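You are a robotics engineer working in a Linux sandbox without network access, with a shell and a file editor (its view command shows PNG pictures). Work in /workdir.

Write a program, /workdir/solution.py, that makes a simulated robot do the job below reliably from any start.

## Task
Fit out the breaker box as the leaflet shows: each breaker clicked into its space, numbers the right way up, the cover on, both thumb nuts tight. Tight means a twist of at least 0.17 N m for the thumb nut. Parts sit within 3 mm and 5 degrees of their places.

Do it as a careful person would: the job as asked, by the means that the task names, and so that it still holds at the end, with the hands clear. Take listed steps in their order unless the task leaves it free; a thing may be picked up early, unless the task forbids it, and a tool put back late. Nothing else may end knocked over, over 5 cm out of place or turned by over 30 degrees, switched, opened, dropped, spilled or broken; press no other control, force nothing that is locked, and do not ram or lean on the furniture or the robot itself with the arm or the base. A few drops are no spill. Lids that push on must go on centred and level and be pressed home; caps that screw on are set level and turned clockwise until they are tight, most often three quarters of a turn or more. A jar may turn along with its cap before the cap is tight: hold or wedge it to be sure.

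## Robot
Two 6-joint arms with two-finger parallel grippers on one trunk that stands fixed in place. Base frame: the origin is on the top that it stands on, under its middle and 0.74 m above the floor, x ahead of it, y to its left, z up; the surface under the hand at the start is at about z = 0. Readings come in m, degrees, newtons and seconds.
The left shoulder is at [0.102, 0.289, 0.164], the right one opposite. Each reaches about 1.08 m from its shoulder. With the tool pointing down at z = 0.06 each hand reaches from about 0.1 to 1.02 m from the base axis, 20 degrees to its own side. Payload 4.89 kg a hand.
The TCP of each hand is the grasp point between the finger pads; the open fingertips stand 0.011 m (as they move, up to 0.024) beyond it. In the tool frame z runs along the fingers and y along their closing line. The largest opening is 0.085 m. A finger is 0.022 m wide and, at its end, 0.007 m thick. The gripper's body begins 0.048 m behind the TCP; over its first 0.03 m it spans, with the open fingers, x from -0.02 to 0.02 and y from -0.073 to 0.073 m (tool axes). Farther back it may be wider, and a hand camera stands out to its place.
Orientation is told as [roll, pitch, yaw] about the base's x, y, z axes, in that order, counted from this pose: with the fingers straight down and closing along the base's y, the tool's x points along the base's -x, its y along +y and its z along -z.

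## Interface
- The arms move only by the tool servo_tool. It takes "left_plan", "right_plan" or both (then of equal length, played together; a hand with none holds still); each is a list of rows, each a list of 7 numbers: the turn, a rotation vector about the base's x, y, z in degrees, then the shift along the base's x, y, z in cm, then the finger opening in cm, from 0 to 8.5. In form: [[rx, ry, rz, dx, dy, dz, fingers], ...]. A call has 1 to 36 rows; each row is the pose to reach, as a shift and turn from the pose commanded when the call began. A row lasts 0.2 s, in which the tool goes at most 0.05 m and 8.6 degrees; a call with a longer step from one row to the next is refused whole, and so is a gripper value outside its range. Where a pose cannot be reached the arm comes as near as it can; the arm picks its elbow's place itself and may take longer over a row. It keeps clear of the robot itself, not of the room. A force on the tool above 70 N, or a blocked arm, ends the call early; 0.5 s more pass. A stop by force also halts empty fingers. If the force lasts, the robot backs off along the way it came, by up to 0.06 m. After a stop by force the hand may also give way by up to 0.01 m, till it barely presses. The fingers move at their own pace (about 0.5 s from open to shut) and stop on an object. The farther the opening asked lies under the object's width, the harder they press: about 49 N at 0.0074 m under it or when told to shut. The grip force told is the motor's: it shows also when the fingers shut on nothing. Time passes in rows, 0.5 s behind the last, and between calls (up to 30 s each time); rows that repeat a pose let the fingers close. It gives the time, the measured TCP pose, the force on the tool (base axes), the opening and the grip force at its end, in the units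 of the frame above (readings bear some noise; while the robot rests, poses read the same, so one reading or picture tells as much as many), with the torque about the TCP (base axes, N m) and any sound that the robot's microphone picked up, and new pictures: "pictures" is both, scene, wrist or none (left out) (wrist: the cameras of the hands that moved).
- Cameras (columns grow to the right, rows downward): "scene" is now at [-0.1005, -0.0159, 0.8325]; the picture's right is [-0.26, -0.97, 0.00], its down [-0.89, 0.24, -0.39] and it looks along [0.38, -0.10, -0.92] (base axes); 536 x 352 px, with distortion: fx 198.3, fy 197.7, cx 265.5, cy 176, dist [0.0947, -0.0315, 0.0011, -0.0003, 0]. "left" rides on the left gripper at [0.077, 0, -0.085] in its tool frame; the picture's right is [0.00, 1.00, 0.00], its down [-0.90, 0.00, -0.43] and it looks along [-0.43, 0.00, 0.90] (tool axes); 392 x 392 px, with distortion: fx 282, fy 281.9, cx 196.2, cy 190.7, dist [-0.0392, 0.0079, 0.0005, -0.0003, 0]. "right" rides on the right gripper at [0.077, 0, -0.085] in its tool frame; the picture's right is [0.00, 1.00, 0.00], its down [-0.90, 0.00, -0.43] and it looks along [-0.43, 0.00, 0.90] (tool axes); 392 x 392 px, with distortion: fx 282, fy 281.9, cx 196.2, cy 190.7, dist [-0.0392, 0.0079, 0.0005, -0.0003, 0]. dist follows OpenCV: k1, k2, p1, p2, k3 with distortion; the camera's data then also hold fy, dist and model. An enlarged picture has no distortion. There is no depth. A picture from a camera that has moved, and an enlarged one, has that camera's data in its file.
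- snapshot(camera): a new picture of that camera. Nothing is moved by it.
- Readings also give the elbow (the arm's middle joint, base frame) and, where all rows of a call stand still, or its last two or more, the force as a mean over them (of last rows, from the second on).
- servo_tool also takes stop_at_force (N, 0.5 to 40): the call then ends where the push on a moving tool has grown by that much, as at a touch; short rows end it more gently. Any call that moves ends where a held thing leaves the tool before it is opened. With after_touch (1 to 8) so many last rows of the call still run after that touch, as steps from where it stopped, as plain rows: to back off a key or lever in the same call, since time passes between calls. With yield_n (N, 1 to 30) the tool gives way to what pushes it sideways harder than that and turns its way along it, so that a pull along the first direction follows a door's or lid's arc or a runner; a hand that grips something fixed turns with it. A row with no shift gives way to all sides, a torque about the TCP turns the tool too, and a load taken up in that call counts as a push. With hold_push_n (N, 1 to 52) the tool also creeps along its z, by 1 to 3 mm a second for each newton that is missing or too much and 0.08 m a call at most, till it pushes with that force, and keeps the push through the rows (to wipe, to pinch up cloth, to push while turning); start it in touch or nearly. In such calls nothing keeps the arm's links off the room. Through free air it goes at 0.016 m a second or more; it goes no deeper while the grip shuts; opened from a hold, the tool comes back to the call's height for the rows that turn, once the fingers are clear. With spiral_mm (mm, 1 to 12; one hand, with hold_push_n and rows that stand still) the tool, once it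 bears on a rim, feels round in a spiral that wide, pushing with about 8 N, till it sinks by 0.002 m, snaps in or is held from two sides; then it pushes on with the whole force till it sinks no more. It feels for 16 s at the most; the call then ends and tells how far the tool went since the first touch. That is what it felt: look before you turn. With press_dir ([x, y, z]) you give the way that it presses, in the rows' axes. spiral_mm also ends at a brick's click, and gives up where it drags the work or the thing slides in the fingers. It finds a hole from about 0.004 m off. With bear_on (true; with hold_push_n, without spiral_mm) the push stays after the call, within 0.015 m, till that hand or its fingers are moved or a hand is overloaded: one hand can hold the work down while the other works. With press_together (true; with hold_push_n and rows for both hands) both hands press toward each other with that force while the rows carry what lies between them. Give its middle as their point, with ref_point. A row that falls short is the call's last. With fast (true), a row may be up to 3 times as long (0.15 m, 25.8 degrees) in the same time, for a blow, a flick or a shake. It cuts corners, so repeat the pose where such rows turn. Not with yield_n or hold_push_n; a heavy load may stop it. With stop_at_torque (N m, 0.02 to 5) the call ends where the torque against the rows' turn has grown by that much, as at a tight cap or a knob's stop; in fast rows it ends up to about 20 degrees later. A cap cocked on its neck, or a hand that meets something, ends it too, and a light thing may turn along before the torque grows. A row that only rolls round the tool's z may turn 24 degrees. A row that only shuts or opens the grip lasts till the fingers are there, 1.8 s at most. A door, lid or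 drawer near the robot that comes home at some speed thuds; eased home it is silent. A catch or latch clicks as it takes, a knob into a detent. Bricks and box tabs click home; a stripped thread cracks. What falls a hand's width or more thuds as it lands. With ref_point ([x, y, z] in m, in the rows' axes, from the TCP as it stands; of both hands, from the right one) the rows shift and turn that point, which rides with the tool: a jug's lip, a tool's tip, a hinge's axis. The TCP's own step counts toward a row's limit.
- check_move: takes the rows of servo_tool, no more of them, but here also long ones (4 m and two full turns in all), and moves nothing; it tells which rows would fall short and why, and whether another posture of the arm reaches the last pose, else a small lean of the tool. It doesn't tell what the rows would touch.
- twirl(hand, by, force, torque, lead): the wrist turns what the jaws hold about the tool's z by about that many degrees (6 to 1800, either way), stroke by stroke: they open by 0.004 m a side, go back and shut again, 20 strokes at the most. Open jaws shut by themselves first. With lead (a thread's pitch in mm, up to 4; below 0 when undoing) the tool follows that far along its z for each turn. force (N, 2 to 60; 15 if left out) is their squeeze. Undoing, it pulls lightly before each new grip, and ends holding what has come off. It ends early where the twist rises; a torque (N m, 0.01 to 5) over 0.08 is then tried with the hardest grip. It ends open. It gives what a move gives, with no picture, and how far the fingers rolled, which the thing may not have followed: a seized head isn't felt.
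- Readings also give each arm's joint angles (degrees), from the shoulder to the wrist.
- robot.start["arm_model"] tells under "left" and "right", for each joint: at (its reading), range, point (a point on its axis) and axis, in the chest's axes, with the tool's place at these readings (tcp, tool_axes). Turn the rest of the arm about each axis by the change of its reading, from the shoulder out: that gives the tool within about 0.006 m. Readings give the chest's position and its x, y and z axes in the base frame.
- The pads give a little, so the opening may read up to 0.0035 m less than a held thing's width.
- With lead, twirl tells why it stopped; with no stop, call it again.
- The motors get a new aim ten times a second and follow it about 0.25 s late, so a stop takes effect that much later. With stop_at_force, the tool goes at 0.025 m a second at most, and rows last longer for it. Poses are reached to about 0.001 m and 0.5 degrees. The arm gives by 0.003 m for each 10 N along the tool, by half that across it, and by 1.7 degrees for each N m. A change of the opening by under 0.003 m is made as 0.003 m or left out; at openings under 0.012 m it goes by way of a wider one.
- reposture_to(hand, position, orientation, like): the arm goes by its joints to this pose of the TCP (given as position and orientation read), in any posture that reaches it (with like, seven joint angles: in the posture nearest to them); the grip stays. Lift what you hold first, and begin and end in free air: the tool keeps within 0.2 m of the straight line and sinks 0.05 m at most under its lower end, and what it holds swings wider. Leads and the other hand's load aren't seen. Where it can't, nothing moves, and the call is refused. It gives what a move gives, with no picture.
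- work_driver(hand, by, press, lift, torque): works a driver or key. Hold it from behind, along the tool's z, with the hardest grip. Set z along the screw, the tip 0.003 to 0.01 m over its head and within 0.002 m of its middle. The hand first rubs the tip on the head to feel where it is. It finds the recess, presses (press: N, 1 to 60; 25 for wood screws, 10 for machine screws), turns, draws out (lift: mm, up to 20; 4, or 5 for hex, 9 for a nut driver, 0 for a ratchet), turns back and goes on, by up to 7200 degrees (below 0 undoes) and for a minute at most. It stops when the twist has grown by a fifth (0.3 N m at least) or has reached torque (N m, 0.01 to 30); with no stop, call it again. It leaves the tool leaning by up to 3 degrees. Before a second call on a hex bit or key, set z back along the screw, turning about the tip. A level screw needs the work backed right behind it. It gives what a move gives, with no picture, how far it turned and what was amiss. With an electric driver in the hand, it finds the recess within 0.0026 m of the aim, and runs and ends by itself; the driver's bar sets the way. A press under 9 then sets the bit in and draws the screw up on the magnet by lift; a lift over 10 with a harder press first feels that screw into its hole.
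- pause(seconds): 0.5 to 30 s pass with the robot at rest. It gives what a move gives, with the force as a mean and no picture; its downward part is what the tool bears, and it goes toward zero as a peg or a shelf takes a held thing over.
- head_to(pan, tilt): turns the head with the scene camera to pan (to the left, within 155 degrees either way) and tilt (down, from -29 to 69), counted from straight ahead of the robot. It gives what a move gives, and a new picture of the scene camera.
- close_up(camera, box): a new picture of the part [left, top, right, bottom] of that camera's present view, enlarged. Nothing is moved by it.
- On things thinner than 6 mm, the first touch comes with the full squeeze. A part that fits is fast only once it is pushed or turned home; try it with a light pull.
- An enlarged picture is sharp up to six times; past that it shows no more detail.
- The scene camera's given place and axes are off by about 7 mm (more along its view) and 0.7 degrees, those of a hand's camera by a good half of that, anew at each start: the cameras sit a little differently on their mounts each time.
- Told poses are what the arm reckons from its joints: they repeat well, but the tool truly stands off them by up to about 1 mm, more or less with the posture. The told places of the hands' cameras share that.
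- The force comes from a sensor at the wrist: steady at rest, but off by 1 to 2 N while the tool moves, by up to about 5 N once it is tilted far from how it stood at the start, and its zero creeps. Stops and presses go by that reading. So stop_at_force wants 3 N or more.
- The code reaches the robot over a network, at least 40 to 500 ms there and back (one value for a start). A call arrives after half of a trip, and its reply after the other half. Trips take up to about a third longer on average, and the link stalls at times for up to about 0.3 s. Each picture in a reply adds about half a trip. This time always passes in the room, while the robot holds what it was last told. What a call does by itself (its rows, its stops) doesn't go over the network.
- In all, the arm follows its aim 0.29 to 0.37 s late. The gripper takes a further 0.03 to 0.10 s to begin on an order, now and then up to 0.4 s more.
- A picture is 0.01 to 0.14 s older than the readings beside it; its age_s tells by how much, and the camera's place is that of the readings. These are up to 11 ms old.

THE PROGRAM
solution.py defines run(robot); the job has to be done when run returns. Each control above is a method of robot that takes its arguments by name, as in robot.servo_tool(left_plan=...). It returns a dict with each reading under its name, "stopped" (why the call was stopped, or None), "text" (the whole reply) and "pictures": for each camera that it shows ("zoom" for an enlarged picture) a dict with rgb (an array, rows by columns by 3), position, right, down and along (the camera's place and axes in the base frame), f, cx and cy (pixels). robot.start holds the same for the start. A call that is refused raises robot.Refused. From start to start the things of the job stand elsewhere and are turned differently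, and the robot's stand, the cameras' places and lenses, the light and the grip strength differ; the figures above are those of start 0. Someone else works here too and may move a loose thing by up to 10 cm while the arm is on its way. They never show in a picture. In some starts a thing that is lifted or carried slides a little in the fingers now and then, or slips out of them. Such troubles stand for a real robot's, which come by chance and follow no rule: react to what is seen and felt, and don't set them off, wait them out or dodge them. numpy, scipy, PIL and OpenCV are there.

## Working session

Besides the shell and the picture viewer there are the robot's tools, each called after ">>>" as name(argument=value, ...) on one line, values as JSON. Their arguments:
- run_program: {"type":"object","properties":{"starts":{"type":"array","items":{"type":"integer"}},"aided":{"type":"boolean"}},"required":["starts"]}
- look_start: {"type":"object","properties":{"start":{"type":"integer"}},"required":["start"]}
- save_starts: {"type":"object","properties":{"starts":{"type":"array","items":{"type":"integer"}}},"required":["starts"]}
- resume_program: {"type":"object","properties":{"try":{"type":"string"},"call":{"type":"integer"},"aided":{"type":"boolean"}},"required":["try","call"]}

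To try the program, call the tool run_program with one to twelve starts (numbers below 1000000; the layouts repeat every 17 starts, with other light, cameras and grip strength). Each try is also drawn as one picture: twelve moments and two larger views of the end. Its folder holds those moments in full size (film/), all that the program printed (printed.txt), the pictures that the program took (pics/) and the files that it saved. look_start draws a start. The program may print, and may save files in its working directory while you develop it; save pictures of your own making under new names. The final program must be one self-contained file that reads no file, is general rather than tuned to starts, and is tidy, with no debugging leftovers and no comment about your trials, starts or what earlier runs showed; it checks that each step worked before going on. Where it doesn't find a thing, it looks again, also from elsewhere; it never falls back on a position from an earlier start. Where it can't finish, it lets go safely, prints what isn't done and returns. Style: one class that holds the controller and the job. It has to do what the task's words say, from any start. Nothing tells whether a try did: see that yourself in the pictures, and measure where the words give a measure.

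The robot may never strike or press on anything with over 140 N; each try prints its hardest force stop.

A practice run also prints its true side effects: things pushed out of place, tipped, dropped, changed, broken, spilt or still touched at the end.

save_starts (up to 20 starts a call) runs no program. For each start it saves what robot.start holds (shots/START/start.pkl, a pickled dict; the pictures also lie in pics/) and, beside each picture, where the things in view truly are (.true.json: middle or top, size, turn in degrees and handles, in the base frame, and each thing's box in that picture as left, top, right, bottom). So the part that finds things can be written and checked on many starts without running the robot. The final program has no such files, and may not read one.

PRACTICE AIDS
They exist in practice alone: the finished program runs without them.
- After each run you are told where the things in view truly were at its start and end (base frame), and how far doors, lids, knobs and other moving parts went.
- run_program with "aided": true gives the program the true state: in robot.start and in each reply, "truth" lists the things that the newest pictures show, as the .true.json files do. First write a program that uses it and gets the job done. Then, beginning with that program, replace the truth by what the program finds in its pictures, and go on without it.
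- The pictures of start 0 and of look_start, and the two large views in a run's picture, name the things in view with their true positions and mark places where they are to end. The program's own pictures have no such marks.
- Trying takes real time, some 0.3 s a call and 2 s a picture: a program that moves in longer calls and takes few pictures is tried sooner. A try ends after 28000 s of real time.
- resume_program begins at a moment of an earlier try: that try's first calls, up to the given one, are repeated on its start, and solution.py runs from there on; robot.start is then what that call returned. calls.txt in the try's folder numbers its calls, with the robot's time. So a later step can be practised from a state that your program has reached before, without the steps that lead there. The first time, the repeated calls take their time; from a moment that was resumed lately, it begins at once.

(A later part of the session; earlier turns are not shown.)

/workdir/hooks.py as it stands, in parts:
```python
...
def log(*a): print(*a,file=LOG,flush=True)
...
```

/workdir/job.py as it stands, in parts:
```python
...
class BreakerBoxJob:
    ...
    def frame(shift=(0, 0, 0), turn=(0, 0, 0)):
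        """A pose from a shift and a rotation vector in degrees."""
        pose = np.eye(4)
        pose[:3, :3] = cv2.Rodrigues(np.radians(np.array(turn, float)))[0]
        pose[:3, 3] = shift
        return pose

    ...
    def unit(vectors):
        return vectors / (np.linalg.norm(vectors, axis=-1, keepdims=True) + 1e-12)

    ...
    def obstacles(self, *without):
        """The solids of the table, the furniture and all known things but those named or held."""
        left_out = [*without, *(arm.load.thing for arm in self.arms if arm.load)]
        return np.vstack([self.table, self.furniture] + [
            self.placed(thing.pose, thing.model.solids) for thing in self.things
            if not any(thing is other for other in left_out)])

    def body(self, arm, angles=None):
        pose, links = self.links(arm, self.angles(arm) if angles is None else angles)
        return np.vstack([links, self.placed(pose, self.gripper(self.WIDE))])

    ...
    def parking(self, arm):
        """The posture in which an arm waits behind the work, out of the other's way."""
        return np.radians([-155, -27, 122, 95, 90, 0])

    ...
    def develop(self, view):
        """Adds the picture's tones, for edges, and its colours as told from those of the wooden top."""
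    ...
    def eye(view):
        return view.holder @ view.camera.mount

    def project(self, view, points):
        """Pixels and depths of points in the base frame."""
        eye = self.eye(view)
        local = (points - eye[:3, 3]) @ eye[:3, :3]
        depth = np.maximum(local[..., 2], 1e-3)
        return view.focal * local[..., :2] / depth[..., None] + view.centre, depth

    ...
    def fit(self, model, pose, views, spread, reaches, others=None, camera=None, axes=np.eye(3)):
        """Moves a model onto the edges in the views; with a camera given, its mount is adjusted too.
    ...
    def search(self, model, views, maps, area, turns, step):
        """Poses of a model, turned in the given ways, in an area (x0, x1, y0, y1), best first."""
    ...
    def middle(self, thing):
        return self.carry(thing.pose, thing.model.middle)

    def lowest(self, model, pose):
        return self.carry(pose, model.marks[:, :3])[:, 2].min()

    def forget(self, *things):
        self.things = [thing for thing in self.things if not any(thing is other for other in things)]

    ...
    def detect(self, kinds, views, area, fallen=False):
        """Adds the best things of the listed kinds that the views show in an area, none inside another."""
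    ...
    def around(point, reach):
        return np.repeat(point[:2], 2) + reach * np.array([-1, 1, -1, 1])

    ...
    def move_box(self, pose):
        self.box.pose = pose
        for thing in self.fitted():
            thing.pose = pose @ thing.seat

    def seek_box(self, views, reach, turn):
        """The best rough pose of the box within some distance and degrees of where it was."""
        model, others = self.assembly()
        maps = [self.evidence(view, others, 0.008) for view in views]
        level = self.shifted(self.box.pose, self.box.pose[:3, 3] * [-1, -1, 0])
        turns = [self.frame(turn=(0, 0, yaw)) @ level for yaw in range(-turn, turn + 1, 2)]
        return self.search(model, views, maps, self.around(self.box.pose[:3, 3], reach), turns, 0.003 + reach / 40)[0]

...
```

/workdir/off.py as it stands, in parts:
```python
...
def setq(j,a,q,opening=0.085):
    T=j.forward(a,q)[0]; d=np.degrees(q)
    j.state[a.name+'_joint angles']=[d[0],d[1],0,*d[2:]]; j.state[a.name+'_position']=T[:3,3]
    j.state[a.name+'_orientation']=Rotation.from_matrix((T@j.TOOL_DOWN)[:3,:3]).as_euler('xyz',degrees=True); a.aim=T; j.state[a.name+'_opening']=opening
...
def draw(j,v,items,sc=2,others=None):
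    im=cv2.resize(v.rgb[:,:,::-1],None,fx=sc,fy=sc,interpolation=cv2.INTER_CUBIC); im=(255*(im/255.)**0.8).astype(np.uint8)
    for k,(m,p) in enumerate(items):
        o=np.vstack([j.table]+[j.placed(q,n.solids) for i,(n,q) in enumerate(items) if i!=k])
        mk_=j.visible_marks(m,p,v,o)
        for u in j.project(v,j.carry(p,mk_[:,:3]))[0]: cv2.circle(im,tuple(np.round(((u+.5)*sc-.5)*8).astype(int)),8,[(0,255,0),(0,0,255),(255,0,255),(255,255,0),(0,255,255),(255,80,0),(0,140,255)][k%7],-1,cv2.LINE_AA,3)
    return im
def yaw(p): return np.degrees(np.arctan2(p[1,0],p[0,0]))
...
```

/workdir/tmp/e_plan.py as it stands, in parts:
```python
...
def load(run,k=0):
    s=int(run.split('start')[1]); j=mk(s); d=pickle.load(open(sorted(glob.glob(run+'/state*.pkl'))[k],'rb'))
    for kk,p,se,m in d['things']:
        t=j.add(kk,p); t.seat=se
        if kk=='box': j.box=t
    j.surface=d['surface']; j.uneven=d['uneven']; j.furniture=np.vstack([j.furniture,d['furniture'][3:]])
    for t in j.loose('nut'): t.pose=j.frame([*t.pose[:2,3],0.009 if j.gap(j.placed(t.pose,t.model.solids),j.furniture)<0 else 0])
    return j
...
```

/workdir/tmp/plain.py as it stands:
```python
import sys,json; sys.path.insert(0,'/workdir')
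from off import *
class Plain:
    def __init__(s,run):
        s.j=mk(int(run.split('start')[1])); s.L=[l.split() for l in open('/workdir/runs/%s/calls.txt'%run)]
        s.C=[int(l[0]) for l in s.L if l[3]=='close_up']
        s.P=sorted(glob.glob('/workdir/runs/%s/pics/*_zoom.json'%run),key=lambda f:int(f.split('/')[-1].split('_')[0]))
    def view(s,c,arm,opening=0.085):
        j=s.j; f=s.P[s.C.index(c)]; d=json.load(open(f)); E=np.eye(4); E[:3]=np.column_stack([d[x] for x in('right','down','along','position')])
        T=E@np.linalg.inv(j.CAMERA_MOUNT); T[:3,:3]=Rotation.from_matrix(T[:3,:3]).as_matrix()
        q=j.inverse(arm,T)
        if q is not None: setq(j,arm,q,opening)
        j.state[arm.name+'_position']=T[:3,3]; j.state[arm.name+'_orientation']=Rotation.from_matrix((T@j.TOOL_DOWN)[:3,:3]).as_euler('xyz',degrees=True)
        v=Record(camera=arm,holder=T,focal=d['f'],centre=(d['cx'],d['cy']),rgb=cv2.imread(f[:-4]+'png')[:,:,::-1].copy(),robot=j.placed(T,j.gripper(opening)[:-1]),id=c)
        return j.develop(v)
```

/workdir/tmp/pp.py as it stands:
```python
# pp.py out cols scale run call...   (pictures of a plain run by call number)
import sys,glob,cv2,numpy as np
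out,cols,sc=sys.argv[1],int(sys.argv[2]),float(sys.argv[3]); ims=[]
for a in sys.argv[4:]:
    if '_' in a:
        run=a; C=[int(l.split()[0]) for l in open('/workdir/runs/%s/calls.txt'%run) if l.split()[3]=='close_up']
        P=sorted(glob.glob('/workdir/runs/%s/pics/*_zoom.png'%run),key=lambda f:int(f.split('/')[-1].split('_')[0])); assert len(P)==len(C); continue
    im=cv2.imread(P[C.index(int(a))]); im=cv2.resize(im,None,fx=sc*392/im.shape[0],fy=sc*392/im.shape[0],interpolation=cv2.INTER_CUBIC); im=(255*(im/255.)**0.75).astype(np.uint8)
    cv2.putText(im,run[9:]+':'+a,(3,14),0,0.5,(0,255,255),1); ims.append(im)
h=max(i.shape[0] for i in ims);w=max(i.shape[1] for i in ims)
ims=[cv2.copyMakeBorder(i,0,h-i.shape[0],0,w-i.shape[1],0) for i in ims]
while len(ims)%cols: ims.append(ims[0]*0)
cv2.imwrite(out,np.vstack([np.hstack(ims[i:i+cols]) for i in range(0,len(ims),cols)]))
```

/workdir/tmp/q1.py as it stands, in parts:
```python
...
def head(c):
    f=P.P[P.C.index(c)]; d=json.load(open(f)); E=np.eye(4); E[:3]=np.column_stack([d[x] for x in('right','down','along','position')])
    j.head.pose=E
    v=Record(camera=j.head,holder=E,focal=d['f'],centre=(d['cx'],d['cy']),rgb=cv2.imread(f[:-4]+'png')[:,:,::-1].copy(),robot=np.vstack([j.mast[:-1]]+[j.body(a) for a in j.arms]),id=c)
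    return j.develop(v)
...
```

View /workdir/tmp/a.png

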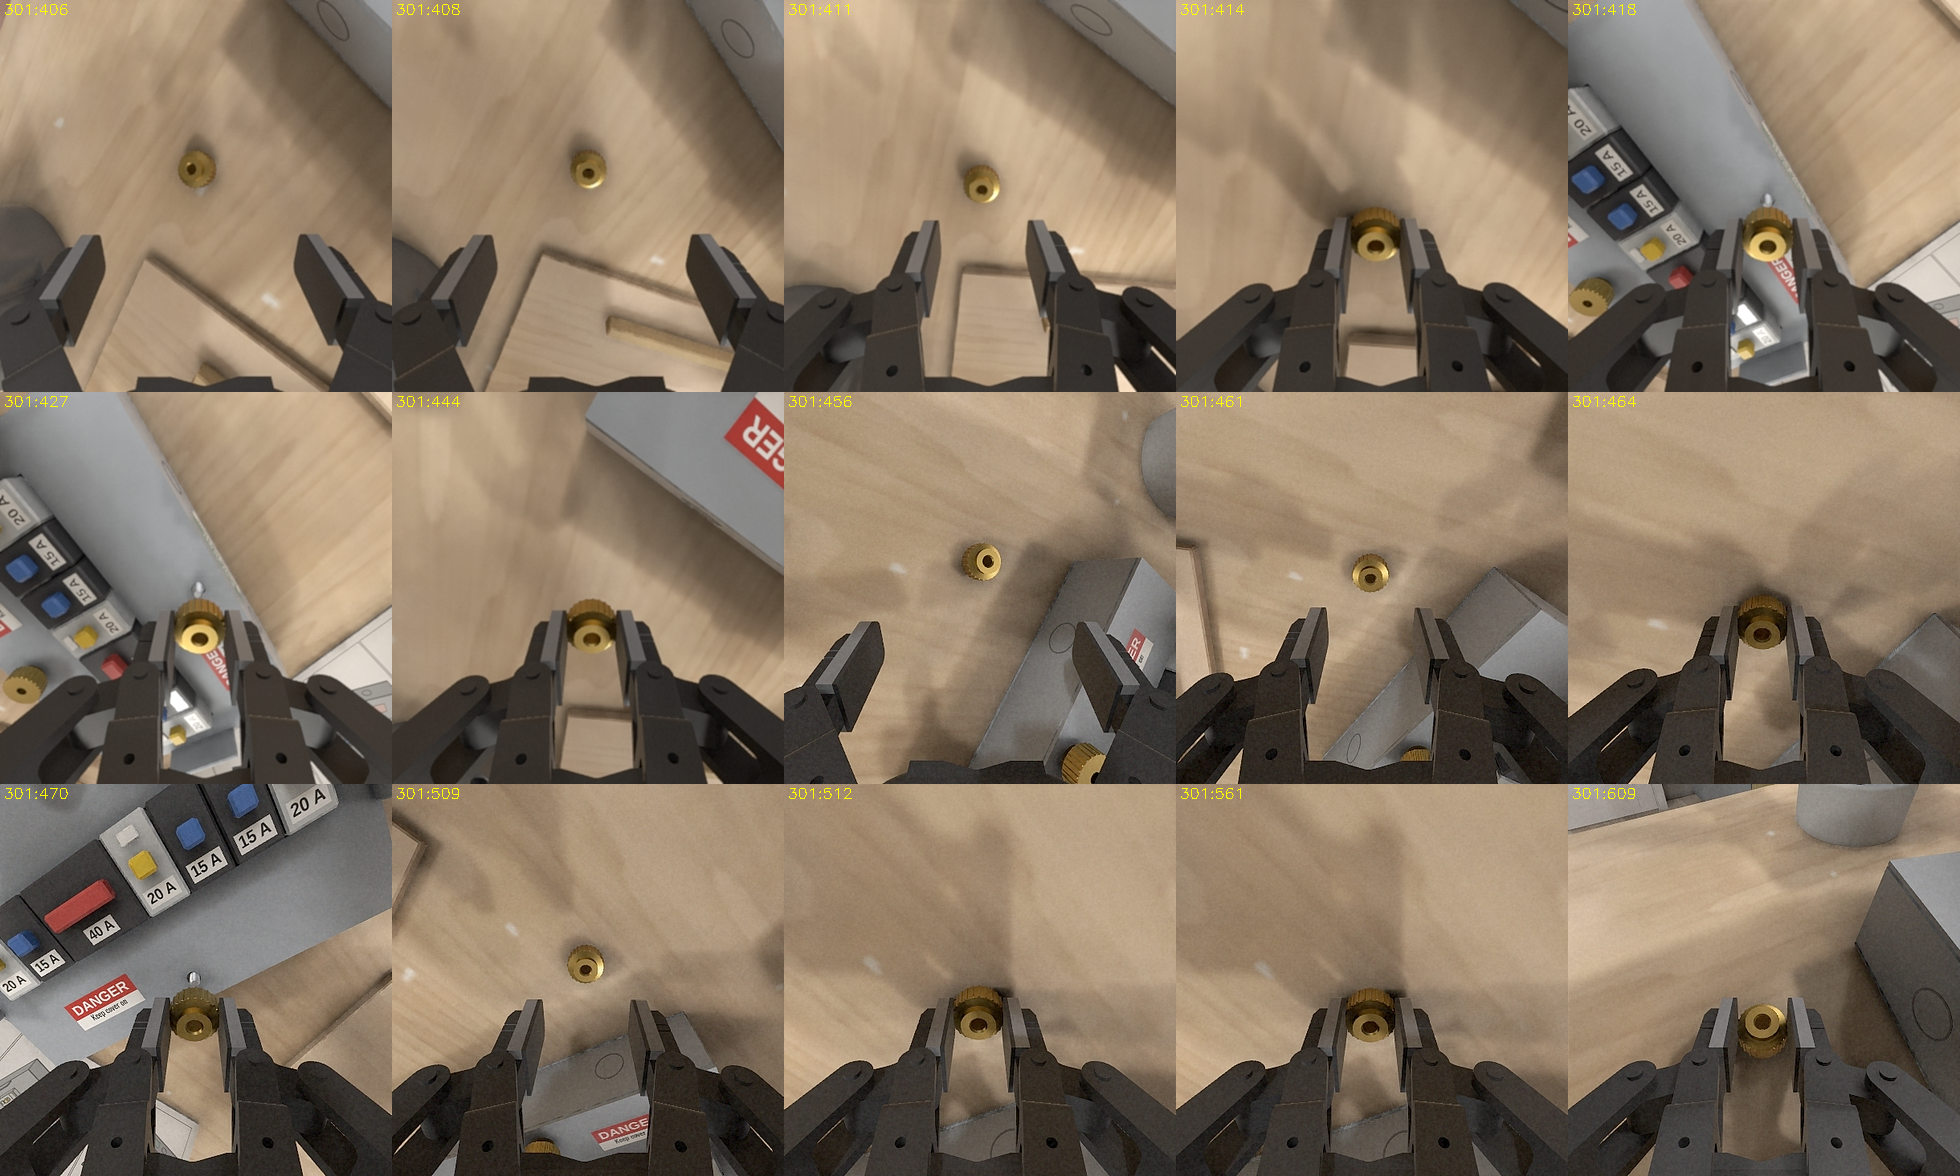

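```bash
cd /workdir; cat >> tmp/plain.py <<'E'

def headview(P,c):
    j=P.j; f=P.P[P.C.index(c)]; d=json.load(open(f)); E=np.eye(4); E[:3]=np.column_stack([d[x] for x in('right','down','along','position')])
    j.head.pose=E
    v=Record(camera=j.head,holder=E,focal=d['f'],centre=(d['cx'],d['cy']),rgb=cv2.imread(f[:-4]+'png')[:,:,::-1].copy(),robot=np.vstack([j.mast[:-1]]+[j.body(a) for a in j.arms]),id=c)
    return j.develop(v)
def survey(P):
    j=P.j; C=P.C
    j.detect(['leaflet'],[headview(P,C[0])],(0.3,0.65,-0.3,0.3))
    j.box=j.detect(['box'],[headview(P,C[1])],j.AREAS['middle'])[0]
    for arm,cs in ((j.arms[1],C[2:7]),(j.arms[0],C[7:12])):
        views=[P.view(c,arm) for c in cs]; setq(j,arm,j.parking(arm)); R=[]
        for g in [j.seek_box(s,0.025,4) for s in (views,views[-1:],views[:1])]:
            for y in (0,180):
                arm.mount=j.CAMERA_MOUNT.copy()
                pose,s,n=j.fit(j.box.model,g@j.frame(turn=(0,0,y)),views,(15,15,3,0.3,0.3,3),(11,9,7,5,4,3,2,1.5,1.5),camera=arm); R.append((s,pose,arm.mount))
        s,pose,arm.mount=max(R,key=lambda r:r[0]); j.move_box(j.frame(pose[:3,3],(0,0,yaw(pose)))); print(arm.name,'%.2f'%s,pose[:3,3])
E
cat > tmp/q4.py <<'E'
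from plain import *
P=Plain('030_start301'); j=P.j; survey(P); m=j.models['nut']; ims=[]
for arm,cs in ((1,(406,408)),(0,(456,458)),(0,(504,506)),(0,(553,555)),(0,(601,603))):
    arm=j.arms[arm]; views=[P.view(c,arm) for c in cs]
    e=j.eye(views[0]); s=j.unit(e[:3,:3]@(0,-0.08,1)); c=e[:3,3]+s*(0.01-e[2,3])/s[2]
    t=j.detect(['nut'],views,j.around(c,0.04))[0]; print(cs,'detect',j.middle(t)*1000,t.pose[2,2])
    c=j.middle(t); j.forget(t)
    for name,g in (('up',j.frame((c[0],c[1],0))),('down',j.frame((c[0],c[1],0.016),(180,0,0)))):
        pose,s,n=j.fit(m,g,views,m.spread,(6,5,4,3,2,1.5),j.obstacles())
        R=[j.fit(m,q,views,m.spread,(2,1.5,1.2),j.obstacles()) for q in (pose,pose@m.twin)]
        print('  ',name,[('up' if r[0][2,2]>0 else 'down','%.2f/%d'%r[1:],'low %.1f'%(1000*j.lowest(m,r[0]))) for r in R])
        if name=='up':
          for r in R:
            for v in views:
                im=draw(j,v,[(m,r[0])],4); u=(j.project(v,c)[0]*4).astype(int); ims.append(im[u[1]-110:u[1]+110,u[0]-110:u[0]+110])
cv2.imwrite('tmp/a.png',np.vstack([np.hstack(ims[i::4]) for i in range(4)]))
E
PYTHONPATH=$PYTHONPATH:/workdir/tmp OMP_NUM_THREADS=1 python tmp/q4.py; cat tmp/n6.py | head -50
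```

```text
right 0.92 [ 0.271 -0.056  0.001]
left 0.87 [ 0.27  -0.055  0.002]
(406, 408) detect [ 163.216 -220.989    9.296] -1.0
   up [('up', '0.76/146', 'low -4.7'), ('down', '0.78/178', 'low 0.9')]
   down [('down', '0.76/152', 'low 0.6'), ('up', '0.71/120', 'low -5.0')]
(456, 458) detect [ 149.07  -183.017    8.498] -1.0
   up [('up', '0.82/148', 'low -5.5'), ('down', '0.86/180', 'low 0.1')]
   down [('down', '0.84/163', 'low 0.1'), ('up', '0.79/131', 'low -5.5')]
(504, 506) detect [ 149.827 -183.307    8.354] -1.0000000000000004
   up [('up', '0.82/132', 'low -5.8'), ('down', '0.85/164', 'low -0.2')]
   down [('down', '0.86/154', 'low -0.3'), ('up', '0.80/122', 'low -5.9')]
(553, 555) detect [ 149.466 -183.726    8.   ] 1.0000000000000002
   up [('up', '0.81/120', 'low -6.1'), ('down', '0.87/152', 'low -0.6')]
   down [('down', '0.84/152', 'low -0.7'), ('up', '0.81/120', 'low -6.3')]
(601, 603) detect [ 149.716 -183.338    8.256] -0.9999999999999998
   up [('up', '0.79/120', 'low -6.0'), ('down', '0.85/152', 'low -0.3')]
   down [('down', '0.85/152', 'low -0.4'), ('up', '0.80/120', 'low -6.1')]
from e_plan import *
import sys
for run in sorted(glob.glob('/workdir/runs/02[0128]_start*')):
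    if not glob.glob(run+'/state*.pkl'): continue
    L=[l for l in open(run+'/log.txt') if 'detect  3 v' in l or ('detect' in l and 'cover@' in l)]
    if not L: continue
    i=int(L[0].split('v [')[1].split(']')[0].split(',')[0])
    j=loadv(run,i); j.furniture=j.furniture[:3]; v=view(j,run,i); j.doubts=[]
    merits=[]; add=j.add
    r=j.detect(['cover','nut','nut'],[v],j.AREAS['right'])
    T=[np.array(t['centre']) for t in v.truth or [] if t['name']=='thumb nut']
    print(run[-12:],len(T),['%.0f'%(1000*min(np.linalg.norm(j.middle(t)-c) for c in T)) if T else j.middle(t) for t in r if t.kind=='nut'],flush=True)
```

View /workdir/tmp/a.png

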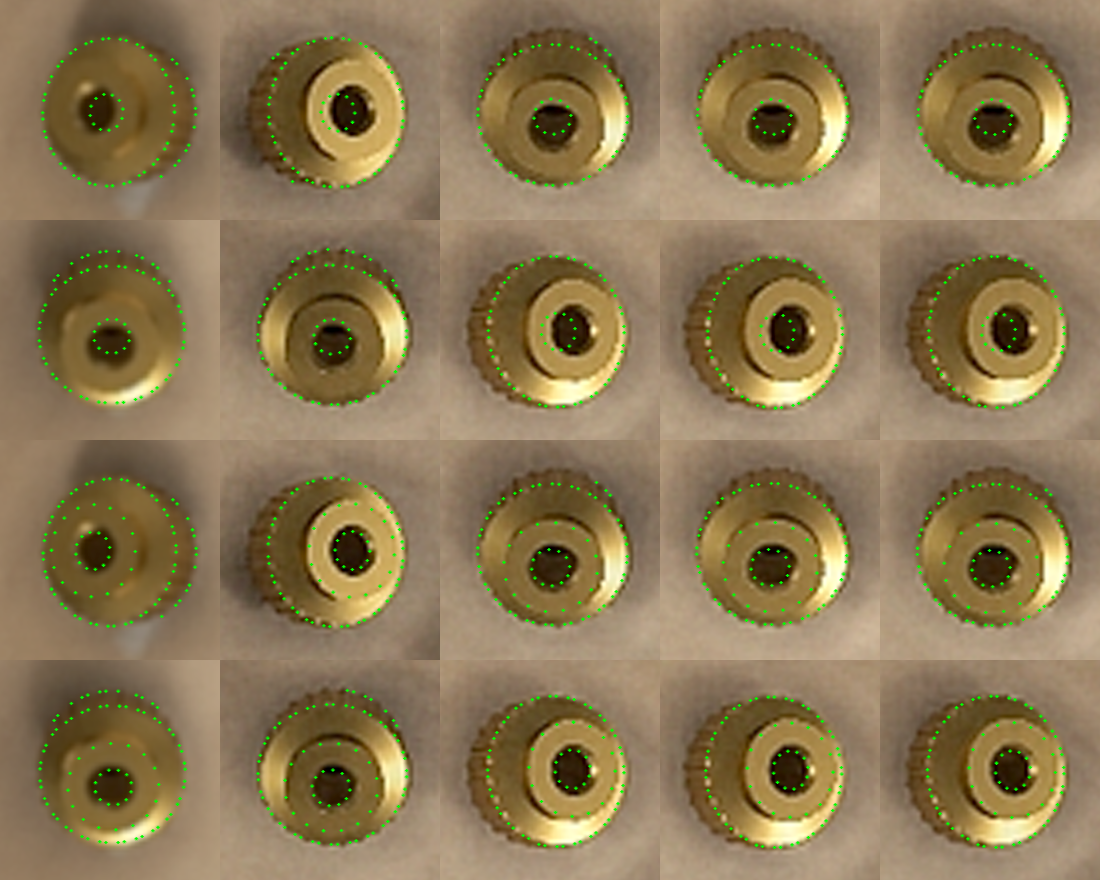

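```bash
cd /workdir; grep -h "refit nut" runs/02[0-8]*/log.txt | sed 's#/[0-9]*##g' | awk '{print $6,$7,$9,$10, $9-$10}' | sort -k5 -n | awk '{printf "%s | ", $0} END{print ""}'
```

```text
0 True 0.42 1.00 -0.58 | 0 True 0.41 0.89 -0.48 | 0 True 0.76 0.94 -0.18 | 180 True 0.79 0.91 -0.12 | 180 True 0.80 0.90 -0.1 | 180 True 0.83 0.93 -0.1 | 180 True 0.82 0.91 -0.09 | 0 True 0.81 0.88 -0.07 | 180 True 0.82 0.88 -0.06 | 180 True 0.84 0.90 -0.06 | 0 True 0.76 0.81 -0.05 | 0 True 0.90 0.95 -0.05 | 180 True 0.83 0.88 -0.05 | 90 False 0.25 0.29 -0.04 | 90 False 0.25 0.27 -0.02 | 90 False 0.22 0.23 -0.01 | 0 None v [100, 0 | 0 None v [109, 0 | 0 None v [111, 0 | 0 None v [112, 0 | 0 None v [129] 0 | 0 None v [136, 0 | 0 None v [145, 0 | 0 None v [147, 0 | 0 None v [154, 0 | 0 None v [156, 0 | 0 None v [181, 0 | 0 None v [190, 0 | 0 None v [196, 0 | 0 None v [209, 0 | 0 None v [220, 0 | 0 None v [231, 0 | 0 None v [240, 0 | 0 None v [240, 0 | 0 None v [246, 0 | 0 None v [252, 0 | 0 None v [76, 0 | 0 True 0.87 0.87 0 | 0 True 0.97 0.97 0 | 0 True 1.00 1.00 0 | 180 None v [201, 0 | 180 None v [212, 0 | 180 None v [223, 0 | 180 None v [234, 0 | 180 None v [258, 0 | 180 None v [260, 0 | 180 None v [267, 0 | 180 None v [273, 0 | 180 None v [275, 0 | 180 None v [284, 0 | 180 None v [293, 0 | 46 None v [146, 0 | 0 False 0.13 0.11 0.02 | 0 False 0.20 0.18 0.02 | 142 False 0.48 0.45 0.03 | 90 True 0.72 0.69 0.03 | 180 True 0.84 0.80 0.04 | 90 False 0.39 0.35 0.04 | 0 True 0.94 0.89 0.05 | 180 True 0.87 0.82 0.05 | 0 True 0.92 0.85 0.07 | 0 True 0.94 0.87 0.07 | 180 True 0.86 0.79 0.07 | 84 True 0.70 0.63 0.07 | 0 True 0.90 0.82 0.08 | 180 True 0.82 0.74 0.08 | 180 True 0.92 0.83 0.09 | 0 True 0.84 0.74 0.1 | 0 True 0.95 0.85 0.1 | 180 True 0.74 0.64 0.1 | 180 True 0.90 0.80 0.1 | 180 True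 0.89 0.78 0.11 | 90 False 0.27 0.16 0.11 | 0 False 0.44 0.31 0.13 | 180 True 0.88 0.75 0.13 | 0 True 0.85 0.70 0.15 | 0 True 0.86 0.71 0.15 | 14 True 0.51 0.36 0.15 | 0 True 0.78 0.62 0.16 | 0 True 0.87 0.71 0.16 | 0 True 0.99 0.83 0.16 | 46 True 0.91 0.75 0.16 | 0 True 0.83 0.66 0.17 | 0 True 0.90 0.73 0.17 | 0 True 0.94 0.77 0.17 | 0 True 0.89 0.71 0.18 | 0 True 0.79 0.60 0.19 | 0 True 0.83 0.64 0.19 | 0 True 0.92 0.73 0.19 | 0 True 0.94 0.75 0.19 | 0 True 0.98 0.79 0.19 | 0 True 0.82 0.62 0.2 | 0 True 0.91 0.71 0.2 | 0 True 0.92 0.72 0.2 | 0 True 0.92 0.72 0.2 | 0 True 0.92 0.72 0.2 | 0 True 0.94 0.74 0.2 | 0 True 0.95 0.75 0.2 | 0 True 0.95 0.75 0.2 | 0 True 0.95 0.75 0.2 | 0 True 0.99 0.79 0.2 | 0 True 0.86 0.65 0.21 | 0 True 0.90 0.69 0.21 | 0 True 0.91 0.70 0.21 | 0 True 0.92 0.71 0.21 | 0 True 0.92 0.71 0.21 | 0 True 0.93 0.72 0.21 | 0 True 0.99 0.78 0.21 | 50 True 0.80 0.59 0.21 | 0 True 0.81 0.59 0.22 | 0 True 0.83 0.61 0.22 | 0 True 0.87 0.65 0.22 | 0 True 0.87 0.65 0.22 | 0 True 0.88 0.66 0.22 | 0 True 0.89 0.67 0.22 | 0 True 0.89 0.67 0.22 | 0 True 0.89 0.67 0.22 | 0 True 0.90 0.68 0.22 | 0 True 0.90 0.68 0.22 | 0 True 0.91 0.69 0.22 | 0 True 0.91 0.69 0.22 | 0 True 0.93 0.71 0.22 | 0 True 0.93 0.71 0.22 | 0 True 0.94 0.72 0.22 | 0 True 0.94 0.72 0.22 | 0 True 0.94 0.72 0.22 | 0 True 0.96 0.74 0.22 | 0 True 0.97 0.75 0.22 | 0 True 0.97 0.75 0.22 | 0 True 0.97 0.75 0.22 | 0 True 0.98 0.76 0.22 | 0 True 0.99 0.77 0.22 | 0 True 0.99 0.77 0.22 | 0 True 1.00 0.78 0.22 | 49 True 0.93 0.71 0.22 | 0 True 0.83 0.60 0.23 | 0 True 0.86 0.63 0.23 | 0 True 0.90 0.67 0.23 | 0 True 0.94 0.71 0.23 | 0 True 0.94 0.71 0.23 | 0 True 0.96 0.73 0.23 | 0 True 0.97 0.74 0.23 | 0 True 0.98 0.75 0.23 | 0 True 0.99 0.76 0.23 | 0 True 0.99 0.76 0.23 | 0 True 1.00 0.77 0.23 | 0 True 1.00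 0.77 0.23 | 48 True 0.91 0.68 0.23 | 51 True 0.82 0.59 0.23 | 0 True 0.86 0.62 0.24 | 0 True 0.86 0.62 0.24 | 0 True 0.88 0.64 0.24 | 0 True 0.88 0.64 0.24 | 0 True 0.89 0.65 0.24 | 0 True 0.90 0.66 0.24 | 0 True 0.90 0.66 0.24 | 0 True 0.91 0.67 0.24 | 0 True 0.91 0.67 0.24 | 0 True 0.91 0.67 0.24 | 0 True 0.92 0.68 0.24 | 0 True 0.92 0.68 0.24 | 0 True 0.94 0.70 0.24 | 0 True 0.94 0.70 0.24 | 0 True 0.94 0.70 0.24 | 0 True 0.95 0.71 0.24 | 0 True 0.95 0.71 0.24 | 0 True 0.95 0.71 0.24 | 0 True 0.95 0.71 0.24 | 0 True 0.95 0.71 0.24 | 0 True 0.97 0.73 0.24 | 0 True 0.98 0.74 0.24 | 0 True 0.98 0.74 0.24 | 0 True 0.99 0.75 0.24 | 0 True 1.00 0.76 0.24 | 50 True 0.72 0.48 0.24 | 0 True 0.83 0.58 0.25 | 0 True 0.85 0.60 0.25 | 0 True 0.85 0.60 0.25 | 0 True 0.85 0.60 0.25 | 0 True 0.85 0.60 0.25 | 0 True 0.86 0.61 0.25 | 0 True 0.87 0.62 0.25 | 0 True 0.88 0.63 0.25 | 0 True 0.88 0.63 0.25 | 0 True 0.90 0.65 0.25 | 0 True 0.90 0.65 0.25 | 0 True 0.91 0.66 0.25 | 0 True 0.91 0.66 0.25 | 0 True 0.91 0.66 0.25 | 0 True 0.91 0.66 0.25 | 0 True 0.92 0.67 0.25 | 0 True 0.92 0.67 0.25 | 0 True 0.92 0.67 0.25 | 0 True 0.93 0.68 0.25 | 0 True 0.93 0.68 0.25 | 0 True 0.94 0.69 0.25 | 0 True 0.94 0.69 0.25 | 0 True 0.94 0.69 0.25 | 0 True 0.96 0.71 0.25 | 0 True 0.97 0.72 0.25 | 0 True 0.98 0.73 0.25 | 0 True 0.98 0.73 0.25 | 0 True 1.00 0.75 0.25 | 0 True 1.00 0.75 0.25 | 0 True 1.00 0.75 0.25 | 0 True 0.86 0.60 0.26 | 0 True 0.89 0.63 0.26 | 0 True 0.89 0.63 0.26 | 0 True 0.90 0.64 0.26 | 0 True 0.91 0.65 0.26 | 0 True 0.91 0.65 0.26 | 0 True 0.92 0.66 0.26 | 0 True 0.94 0.68 0.26 | 0 True 0.94 0.68 0.26 | 0 True 0.95 0.69 0.26 | 0 True 0.95 0.69 0.26 | 0 True 0.95 0.69 0.26 | 0 True 0.95 0.69 0.26 | 0 True 0.96 0.70 0.26 | 0 True 0.97 0.71 0.26 | 0 True 0.97 0.71 0.26 | 0 True 0.99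 0.73 0.26 | 0 True 1.00 0.74 0.26 | 47 True 0.81 0.55 0.26 | 50 True 0.88 0.62 0.26 | 0 True 0.89 0.62 0.27 | 0 True 0.92 0.65 0.27 | 0 True 0.93 0.66 0.27 | 0 True 0.93 0.66 0.27 | 0 True 0.93 0.66 0.27 | 0 True 0.93 0.66 0.27 | 0 True 0.94 0.67 0.27 | 0 True 0.94 0.67 0.27 | 0 True 0.95 0.68 0.27 | 0 True 0.95 0.68 0.27 | 0 True 0.95 0.68 0.27 | 0 True 0.95 0.68 0.27 | 0 True 0.96 0.69 0.27 | 0 True 0.96 0.69 0.27 | 0 True 0.96 0.69 0.27 | 0 True 0.97 0.70 0.27 | 0 True 0.98 0.71 0.27 | 0 True 0.98 0.71 0.27 | 0 True 0.99 0.72 0.27 | 0 True 1.00 0.73 0.27 | 0 True 0.93 0.65 0.28 | 0 True 0.94 0.66 0.28 | 0 True 0.94 0.66 0.28 | 0 True 0.94 0.66 0.28 | 0 True 0.95 0.67 0.28 | 0 True 0.95 0.67 0.28 | 0 True 0.95 0.67 0.28 | 0 True 0.95 0.67 0.28 | 0 True 0.96 0.68 0.28 | 0 True 0.96 0.68 0.28 | 0 True 0.96 0.68 0.28 | 0 True 0.97 0.69 0.28 | 0 True 0.97 0.69 0.28 | 0 True 0.97 0.69 0.28 | 0 True 0.97 0.69 0.28 | 0 True 0.97 0.69 0.28 | 0 True 0.97 0.69 0.28 | 0 True 0.99 0.71 0.28 | 0 True 0.99 0.71 0.28 | 0 True 0.99 0.71 0.28 | 0 True 0.99 0.71 0.28 | 0 True 1.00 0.72 0.28 | 0 True 0.93 0.64 0.29 | 0 True 0.94 0.65 0.29 | 0 True 0.95 0.66 0.29 | 0 True 0.95 0.66 0.29 | 0 True 0.96 0.67 0.29 | 0 True 0.97 0.68 0.29 | 0 True 0.97 0.68 0.29 | 0 True 0.99 0.70 0.29 | 0 True 1.00 0.71 0.29 | 0 True 0.96 0.66 0.3 | 0 True 0.97 0.67 0.3 | 0 True 0.99 0.69 0.3 | 0 True 1.00 0.67 0.33 | 0 True 1.00 0.62 0.38 | 0 True 0.91 0.43 0.48 | 0 True 0.94 0.46 0.48 | 0 True 0.93 0.44 0.49 | 0 True 0.96 0.44 0.52 | 0 True 1.00 0.41 0.59 | 
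```

```bash
cd /workdir; awk 'NF>4' runs/030_start308/calls.txt | head; cat runs/030_start308/calls.txt | awk '{if($4=="servo_tool"){n++; d=d sprintf("%.1f,",$2-t)} else {if(n>7) printf "[%d s:%s] ", n, d; n=0; d=""; if($4=="close_up") printf "P%s ",$1; else printf "%s ", substr($4,1,2)} t=$2} END{print ""}'; grep -h "70\b\|above" runs/02[2-8]*/log.txt | grep -i "stopped" | grep -v "changed by as much" | cut -c1-250 | head
```

```text
he P6 P7 P9 P11 P13 P15 P17 P22 P24 P26 P28 P30 P34 P35 P36 P38 P40 P42 P44 P46 ch P49 P52 P56 ch P63 P65 ch P69 P72 P80 P82 P84 P86 P88 P90 ch P93 P96 P104 P106 P108 P110 P112 P114 ch P117 P120 P124 ch P131 P133 ch P136 P139 P143 P151 P153 P155 ch P158 P161 P165 [8 s:1.3,5.6,1.8,1.4,1.6,1.2,1.3,1.8,] P174 P176 P178 ch P181 P184 P188 P196 P198 P200 ch P204 P207 P211 ch P218 P220 ch P223 P226 P230 P238 P240 P242 ch P245 P248 [9 s:1.9,1.8,6.0,1.4,1.4,1.8,1.8,5.8,3.6,] P258 P260 P262 P264 P266 P268 ch P271 P274 P278 P286 P288 P290 ch P293 P300 P302 ch P305 P308 P312 ch [8 s:1.2,2.4,1.4,1.6,9.8,1.0,5.6,1.4,] P322 P324 ch P327 P330 P334 [8 s:1.4,5.7,1.8,1.4,1.6,1.2,1.4,1.6,] P343 P345 P347 P349 P351 ch P355 P358 P362 P365 ch P374 P376 ch P379 P382 P386 ch P393 P395 ch P398 P401 P405 P413 P417 P419 P421 ch P424 P427 P431 P438 P440 P444 P446 ch P449 P452 P456 P458 tw tw tw tw tw P474 P476 ch P479 P482 P486 ch P493 P495 ch P498 P501 P505 tw tw tw tw tw 
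      * [570 1487s] twirl left p [0.1, 68.6, 86.2] F [0.7, 1.3, 0.7] T [0.19, -0.07, 0.02] open 37.1 ['fingers rolled: 691.0', 'strokes: 7', 'stopped: the twist at the wrist rose to the torque asked for']
      * [235 530s] servo_tool left p [370.4, 374.9, 91.3] F [2.8, -0.8, -0.1] T [0.11, 0.32, 0.16] open 0.0 ['stopped in row 5 (left hand): the held thing left the tool; the commanded pose is now the measured one']
```

```bash
cd /workdir; python tmp/pp.py tmp/a.png 5 1.0 030_start308 165 174 293 308 312 334 343 355 358 362 365 374 376 382 386; sed -n 356,376p runs/030_start308/calls.txt | tr '\n' ';'; ls runs/030_start308
```

```text
356 780.4 s servo_tool;357 782.5 s servo_tool;358 782.6 s close_up;359 784.5 s servo_tool;360 786.3 s servo_tool;361 792.2 s servo_tool;362 792.4 s close_up;363 794.7 s servo_tool;364 801.1 s servo_tool;365 801.3 s close_up;366 801.5 s check_move;367 802.7 s servo_tool;368 805.1 s servo_tool;369 806.5 s servo_tool;370 808.1 s servo_tool;371 809.3 s servo_tool;372 810.9 s servo_tool;373 814.6 s servo_tool;374 814.7 s close_up;375 817.6 s servo_tool;376 817.7 s close_up;calls.txt
film
film.png
pics
printed.txt
solution.py
```

View /workdir/tmp/a.png

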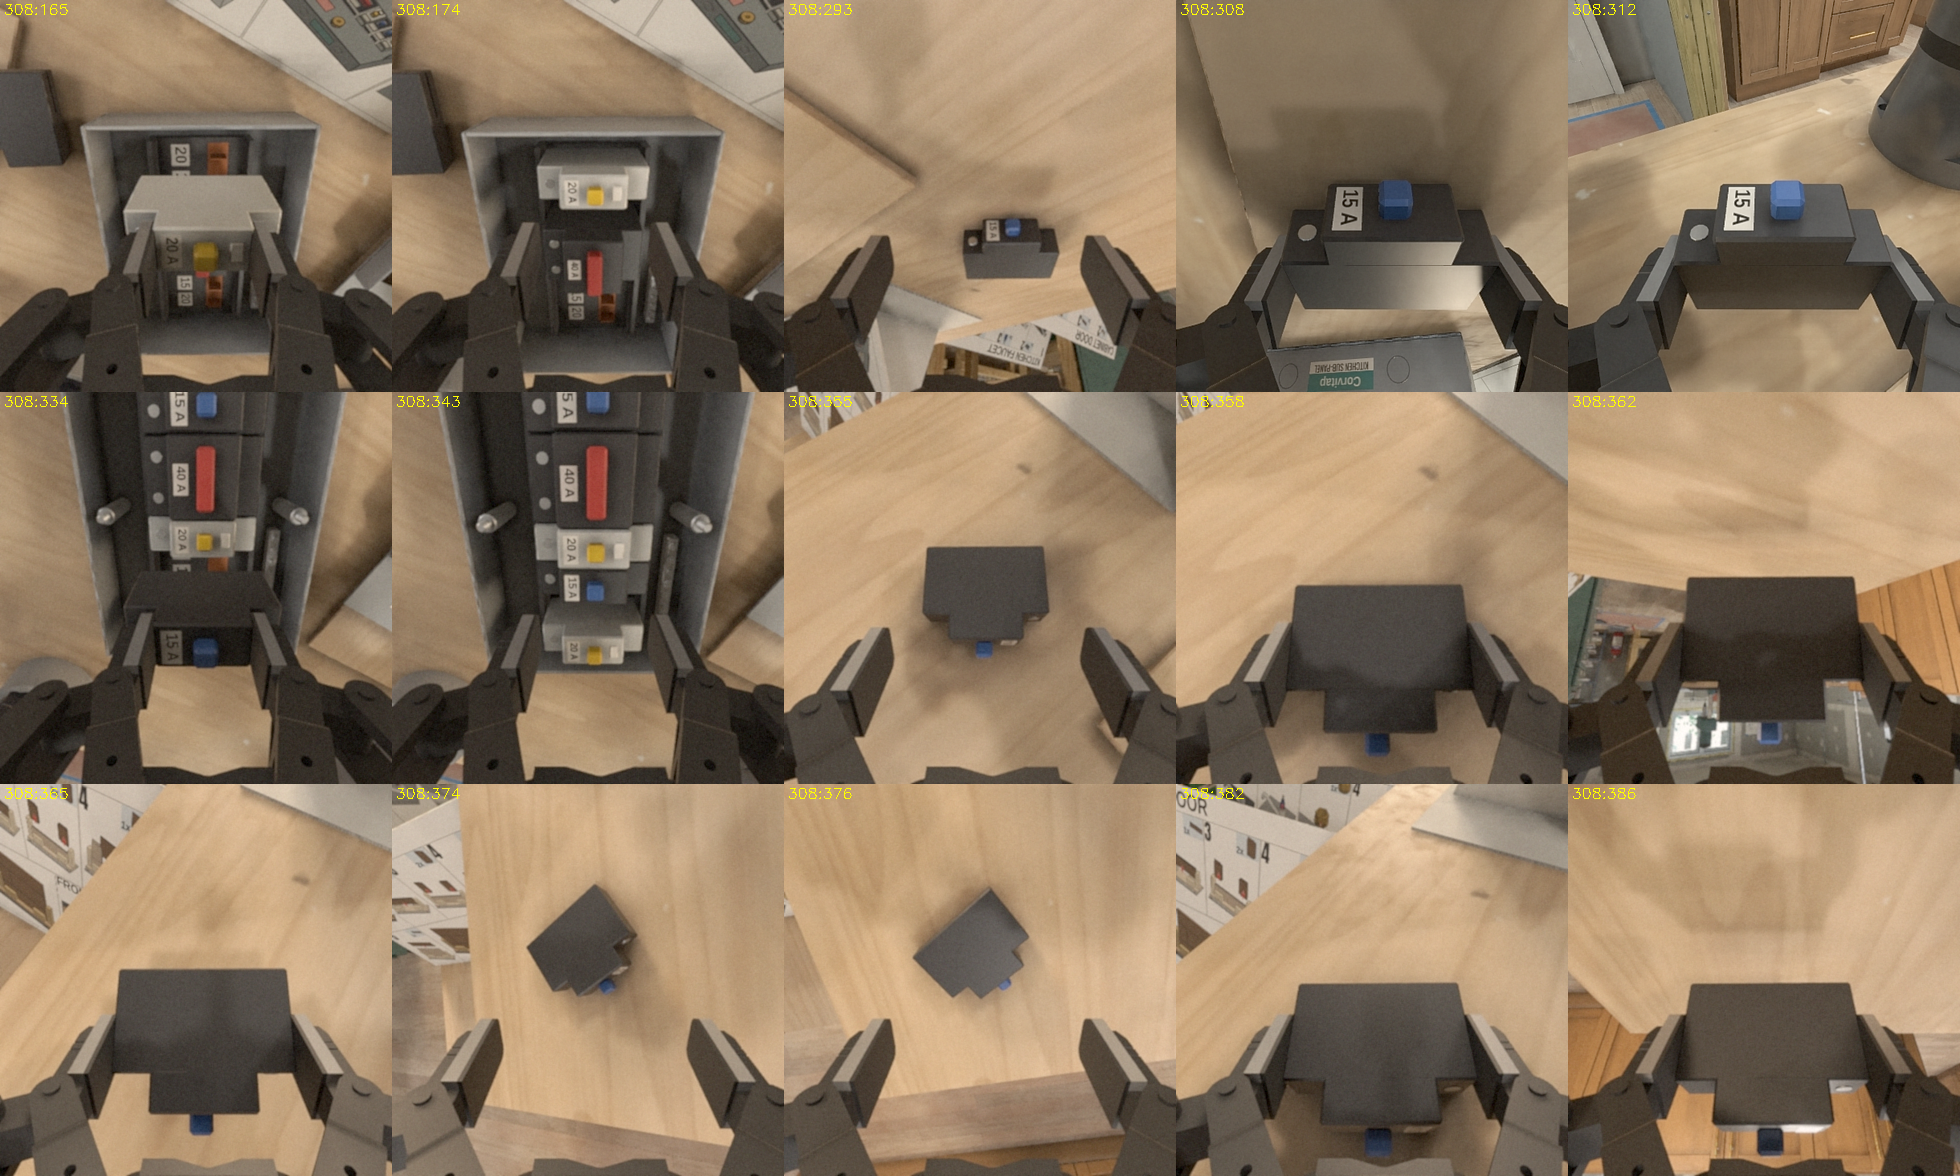

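```bash
cd /workdir; python - <<'E'
import glob,re
for f in sorted(glob.glob('runs/02[28]*/log.txt')):
    out=[];cur=[]
    for l in open(f):
        m=re.search(r'servo_tool \w+ p \[.*?, .*?, (.*?)\] F \[.*?, .*?, (.*?)\]',l)
        if m and float(m[2])>12: cur.append('%.0f%s'%(float(m[2]),'*' if 'snap' in l else ''))
        elif cur: out.append('/'.join(cur)); cur=[]
    print(f[5:17],' '.join(out))
E
```

```text
022_start35/ 14/24/35/41* 14/24* 14/24/33* 17/24* 17/25* 14/26* 19*
022_start37/ 21* 15/21/29* 16/24* 16/22* 22/30* 15/22* 16/21*
022_start38/ 13/21* 14/25* 14/22* 15/22* 13/24* 12/22* 13/23*
022_start39/ 21* 13/22/31* 12/20* 21/29* 13/21* 14/22/31* 22/29*
022_start40/ 21/30* 13/24* 12/22/30* 14/20* 13/22* 12/22/30* 21/29*
022_start41/ 12/23/31* 13/24* 13/23* 14/24/31* 13/24* 13/23* 14/22*
022_start42/ 22/31/36* 18/30* 12/23* 16/23/32* 14/20/28* 13/21* 13/23/31*
022_start44/ 13/23/30* 14/19* 13/23/32* 13/25* 14/23* 14/24/33* 14/22*
022_start47/ 13/24/33* 17/25/34* 14/24/34* 13/24* 18/24* 16/23/32* 14/22*
022_start48/ 13/21* 15/23/30* 13/23* 14/25/34* 13/23/31* 18/25/34* 12/21*
022_start49/ 13/25/34* 14/25* 16/25* 15/23* 17/24* 14/24* 17/24/32*
022_start50/ 13/23/33/40* 17/25/33* 13/24* 12/22/30* 13/23* 23*
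028_start212 12/20* 14/21/28* 13/22* 17/24/32* 15/20* 16/22* 16/24/33*
028_start213 13/23/31* 14* 13/21* 14/20* 17/24* 12/21* 24/30*
028_start214 13/23/33/39* 14/24/32* 14/25* 13/25* 13/23* 13/22* 14/24/33*
028_start215 12/22/31* 12/22/31* 16/24/32* 13/23* 14/23/31* 15/23/31* 13/22*
028_start216 20* 12/22/29* 14* 13/22* 16/23/30* 13/23* 13/24*
028_start217 13/24/32* 17/25/34* 13/24/32* 15/23* 13/24* 13/23/34* 15/23/31*
028_start218 13/23/32* 15/22/30* 14/24/32* 14/23* 13/22* 14/24/33* 13/24*
028_start219 14/25/34* 17/25/36* 13/25* 12/21* 14/26* 13/25* 14/24*
028_start220 13/23/32* 13/22* 16/24* 15/23/31* 17/24/32* 16/23/31* 12/22/30*
028_start221 22/30* 16/24/32* 22/30* 21* 15/22* 12/22/28* 14/19*
028_start222 14/24/32* 16/24/32* 14/24/33* 17/24/35* 14/25/32* 15/23* 13/24/33*
028_start223 13/23/30* 13/24* 14/22* 13/23* 13/21* 14/22* 15*
```

```bash
cd /workdir; cat runs/030_start308/calls.txt | awk '{if($4=="servo_tool"){printf "%.1f ",$2-t} else {if($4=="close_up") printf "P%s ",$1; else printf "%s ", substr($4,1,2)} t=$2} END{print ""}' | fold -w 220
```

```text
2.1 2.2 he 5.1 5.2 P6 P7 7.5 P9 3.3 P11 3.2 P13 3.5 P15 3.3 P17 7.3 5.3 2.5 8.1 P22 3.2 P24 3.3 P26 3.2 P28 3.1 P30 7.5 4.9 2.5 P34 P35 P36 7.4 P38 3.7 P40 4.4 P42 12.6 P44 2.7 P46 4.0 ch P49 3.5 1.4 P52 1.9 1.6 3.4 P56 
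ch 1.2 2.3 1.4 1.8 2.8 P63 2.5 P65 6.1 1.2 ch P69 3.5 1.4 P72 1.9 1.8 4.1 1.2 1.6 1.6 6.6 P80 5.8 P82 2.9 P84 3.6 P86 22.3 P88 2.8 P90 4.4 ch P93 3.4 2.1 P96 1.9 1.4 1.4 1.4 1.8 1.6 6.0 P104 5.4 P106 2.8 P108 3.3 P110 22
.1 P112 2.7 P114 3.9 ch P117 3.5 2.1 P120 1.9 1.8 6.0 P124 ch 1.3 2.4 1.5 1.5 2.6 P131 2.6 P133 2.5 ch P136 3.5 2.0 P139 1.8 1.9 5.3 P143 1.6 5.7 1.8 1.4 1.2 1.4 1.8 P151 2.6 P153 2.8 P155 5.8 ch P158 3.5 2.1 P161 1.9 1.
8 3.9 P165 1.3 5.6 1.8 1.4 1.6 1.2 1.3 1.8 P174 2.7 P176 2.8 P178 2.5 ch P181 3.5 1.4 P184 1.9 1.7 3.5 P188 1.5 5.7 1.8 1.5 1.2 1.4 1.6 P196 3.7 P198 2.8 P200 6.0 1.2 ch P204 3.5 2.0 P207 1.9 1.8 5.7 P211 ch 1.2 2.5 1.2 
1.8 2.9 P218 2.5 P220 5.0 ch P223 3.5 1.6 P226 1.9 1.8 7.3 P230 1.5 5.7 1.7 1.4 1.2 1.4 1.8 P238 3.3 P240 2.5 P242 5.9 ch P245 3.5 2.1 P248 1.9 1.8 6.0 1.4 1.4 1.8 1.8 5.8 3.6 P258 5.7 P260 3.0 P262 3.7 P264 26.5 P266 3.
0 P268 2.4 ch P271 3.5 2.0 P274 2.0 1.8 5.3 P278 1.6 5.8 1.9 1.4 1.2 1.4 1.8 P286 4.7 P288 3.0 P290 6.0 ch P293 1.3 1.7 6.4 2.0 14.7 4.0 P300 2.7 P302 5.3 ch P305 3.4 2.1 P308 1.9 1.8 5.7 P312 ch 1.2 2.4 1.4 1.6 9.8 1.0 
5.6 1.4 P322 3.9 P324 3.4 ch P327 3.5 2.0 P330 1.9 1.6 5.0 P334 1.4 5.7 1.8 1.4 1.6 1.2 1.4 1.6 P343 4.7 P345 2.8 P347 3.9 P349 2.6 P351 6.0 2.0 ch P355 3.5 2.1 P358 1.9 1.8 5.9 P362 2.3 6.4 P365 ch 1.2 2.4 1.4 1.6 1.2 1
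.6 3.7 P374 2.9 P376 4.8 ch P379 3.4 2.1 P382 2.1 1.7 6.4 P386 ch 1.2 2.4 1.4 1.8 2.2 P393 3.2 P395 3.2 ch P398 3.5 2.1 P401 1.9 1.8 6.1 P405 1.5 5.8 1.7 1.4 1.2 2.1 1.8 P413 8.4 3.6 5.0 P417 3.4 P419 3.6 P421 3.7 ch P42
4 3.5 1.6 P427 1.9 1.7 4.5 P431 1.3 2.7 1.2 1.4 1.8 2.8 P438 3.4 P440 7.2 19.7 3.8 P444 2.6 P446 2.0 ch P449 3.5 1.6 P452 1.9 1.8 3.4 P456 3.0 P458 1.4 1.7 1.2 1.2 1.6 tw tw tw tw tw 1.2 1.6 8.2 2.8 4.5 P474 3.2 P476 5.6
 ch P479 3.5 1.3 P482 1.8 1.8 4.4 P486 ch 1.2 2.5 1.3 1.9 2.8 P493 3.1 P495 2.0 ch P498 3.5 1.6 P501 1.9 1.6 5.6 P505 1.4 1.5 1.2 1.2 1.4 4.7 tw tw tw tw tw 1.2 1.6 9.1 2.3 
```

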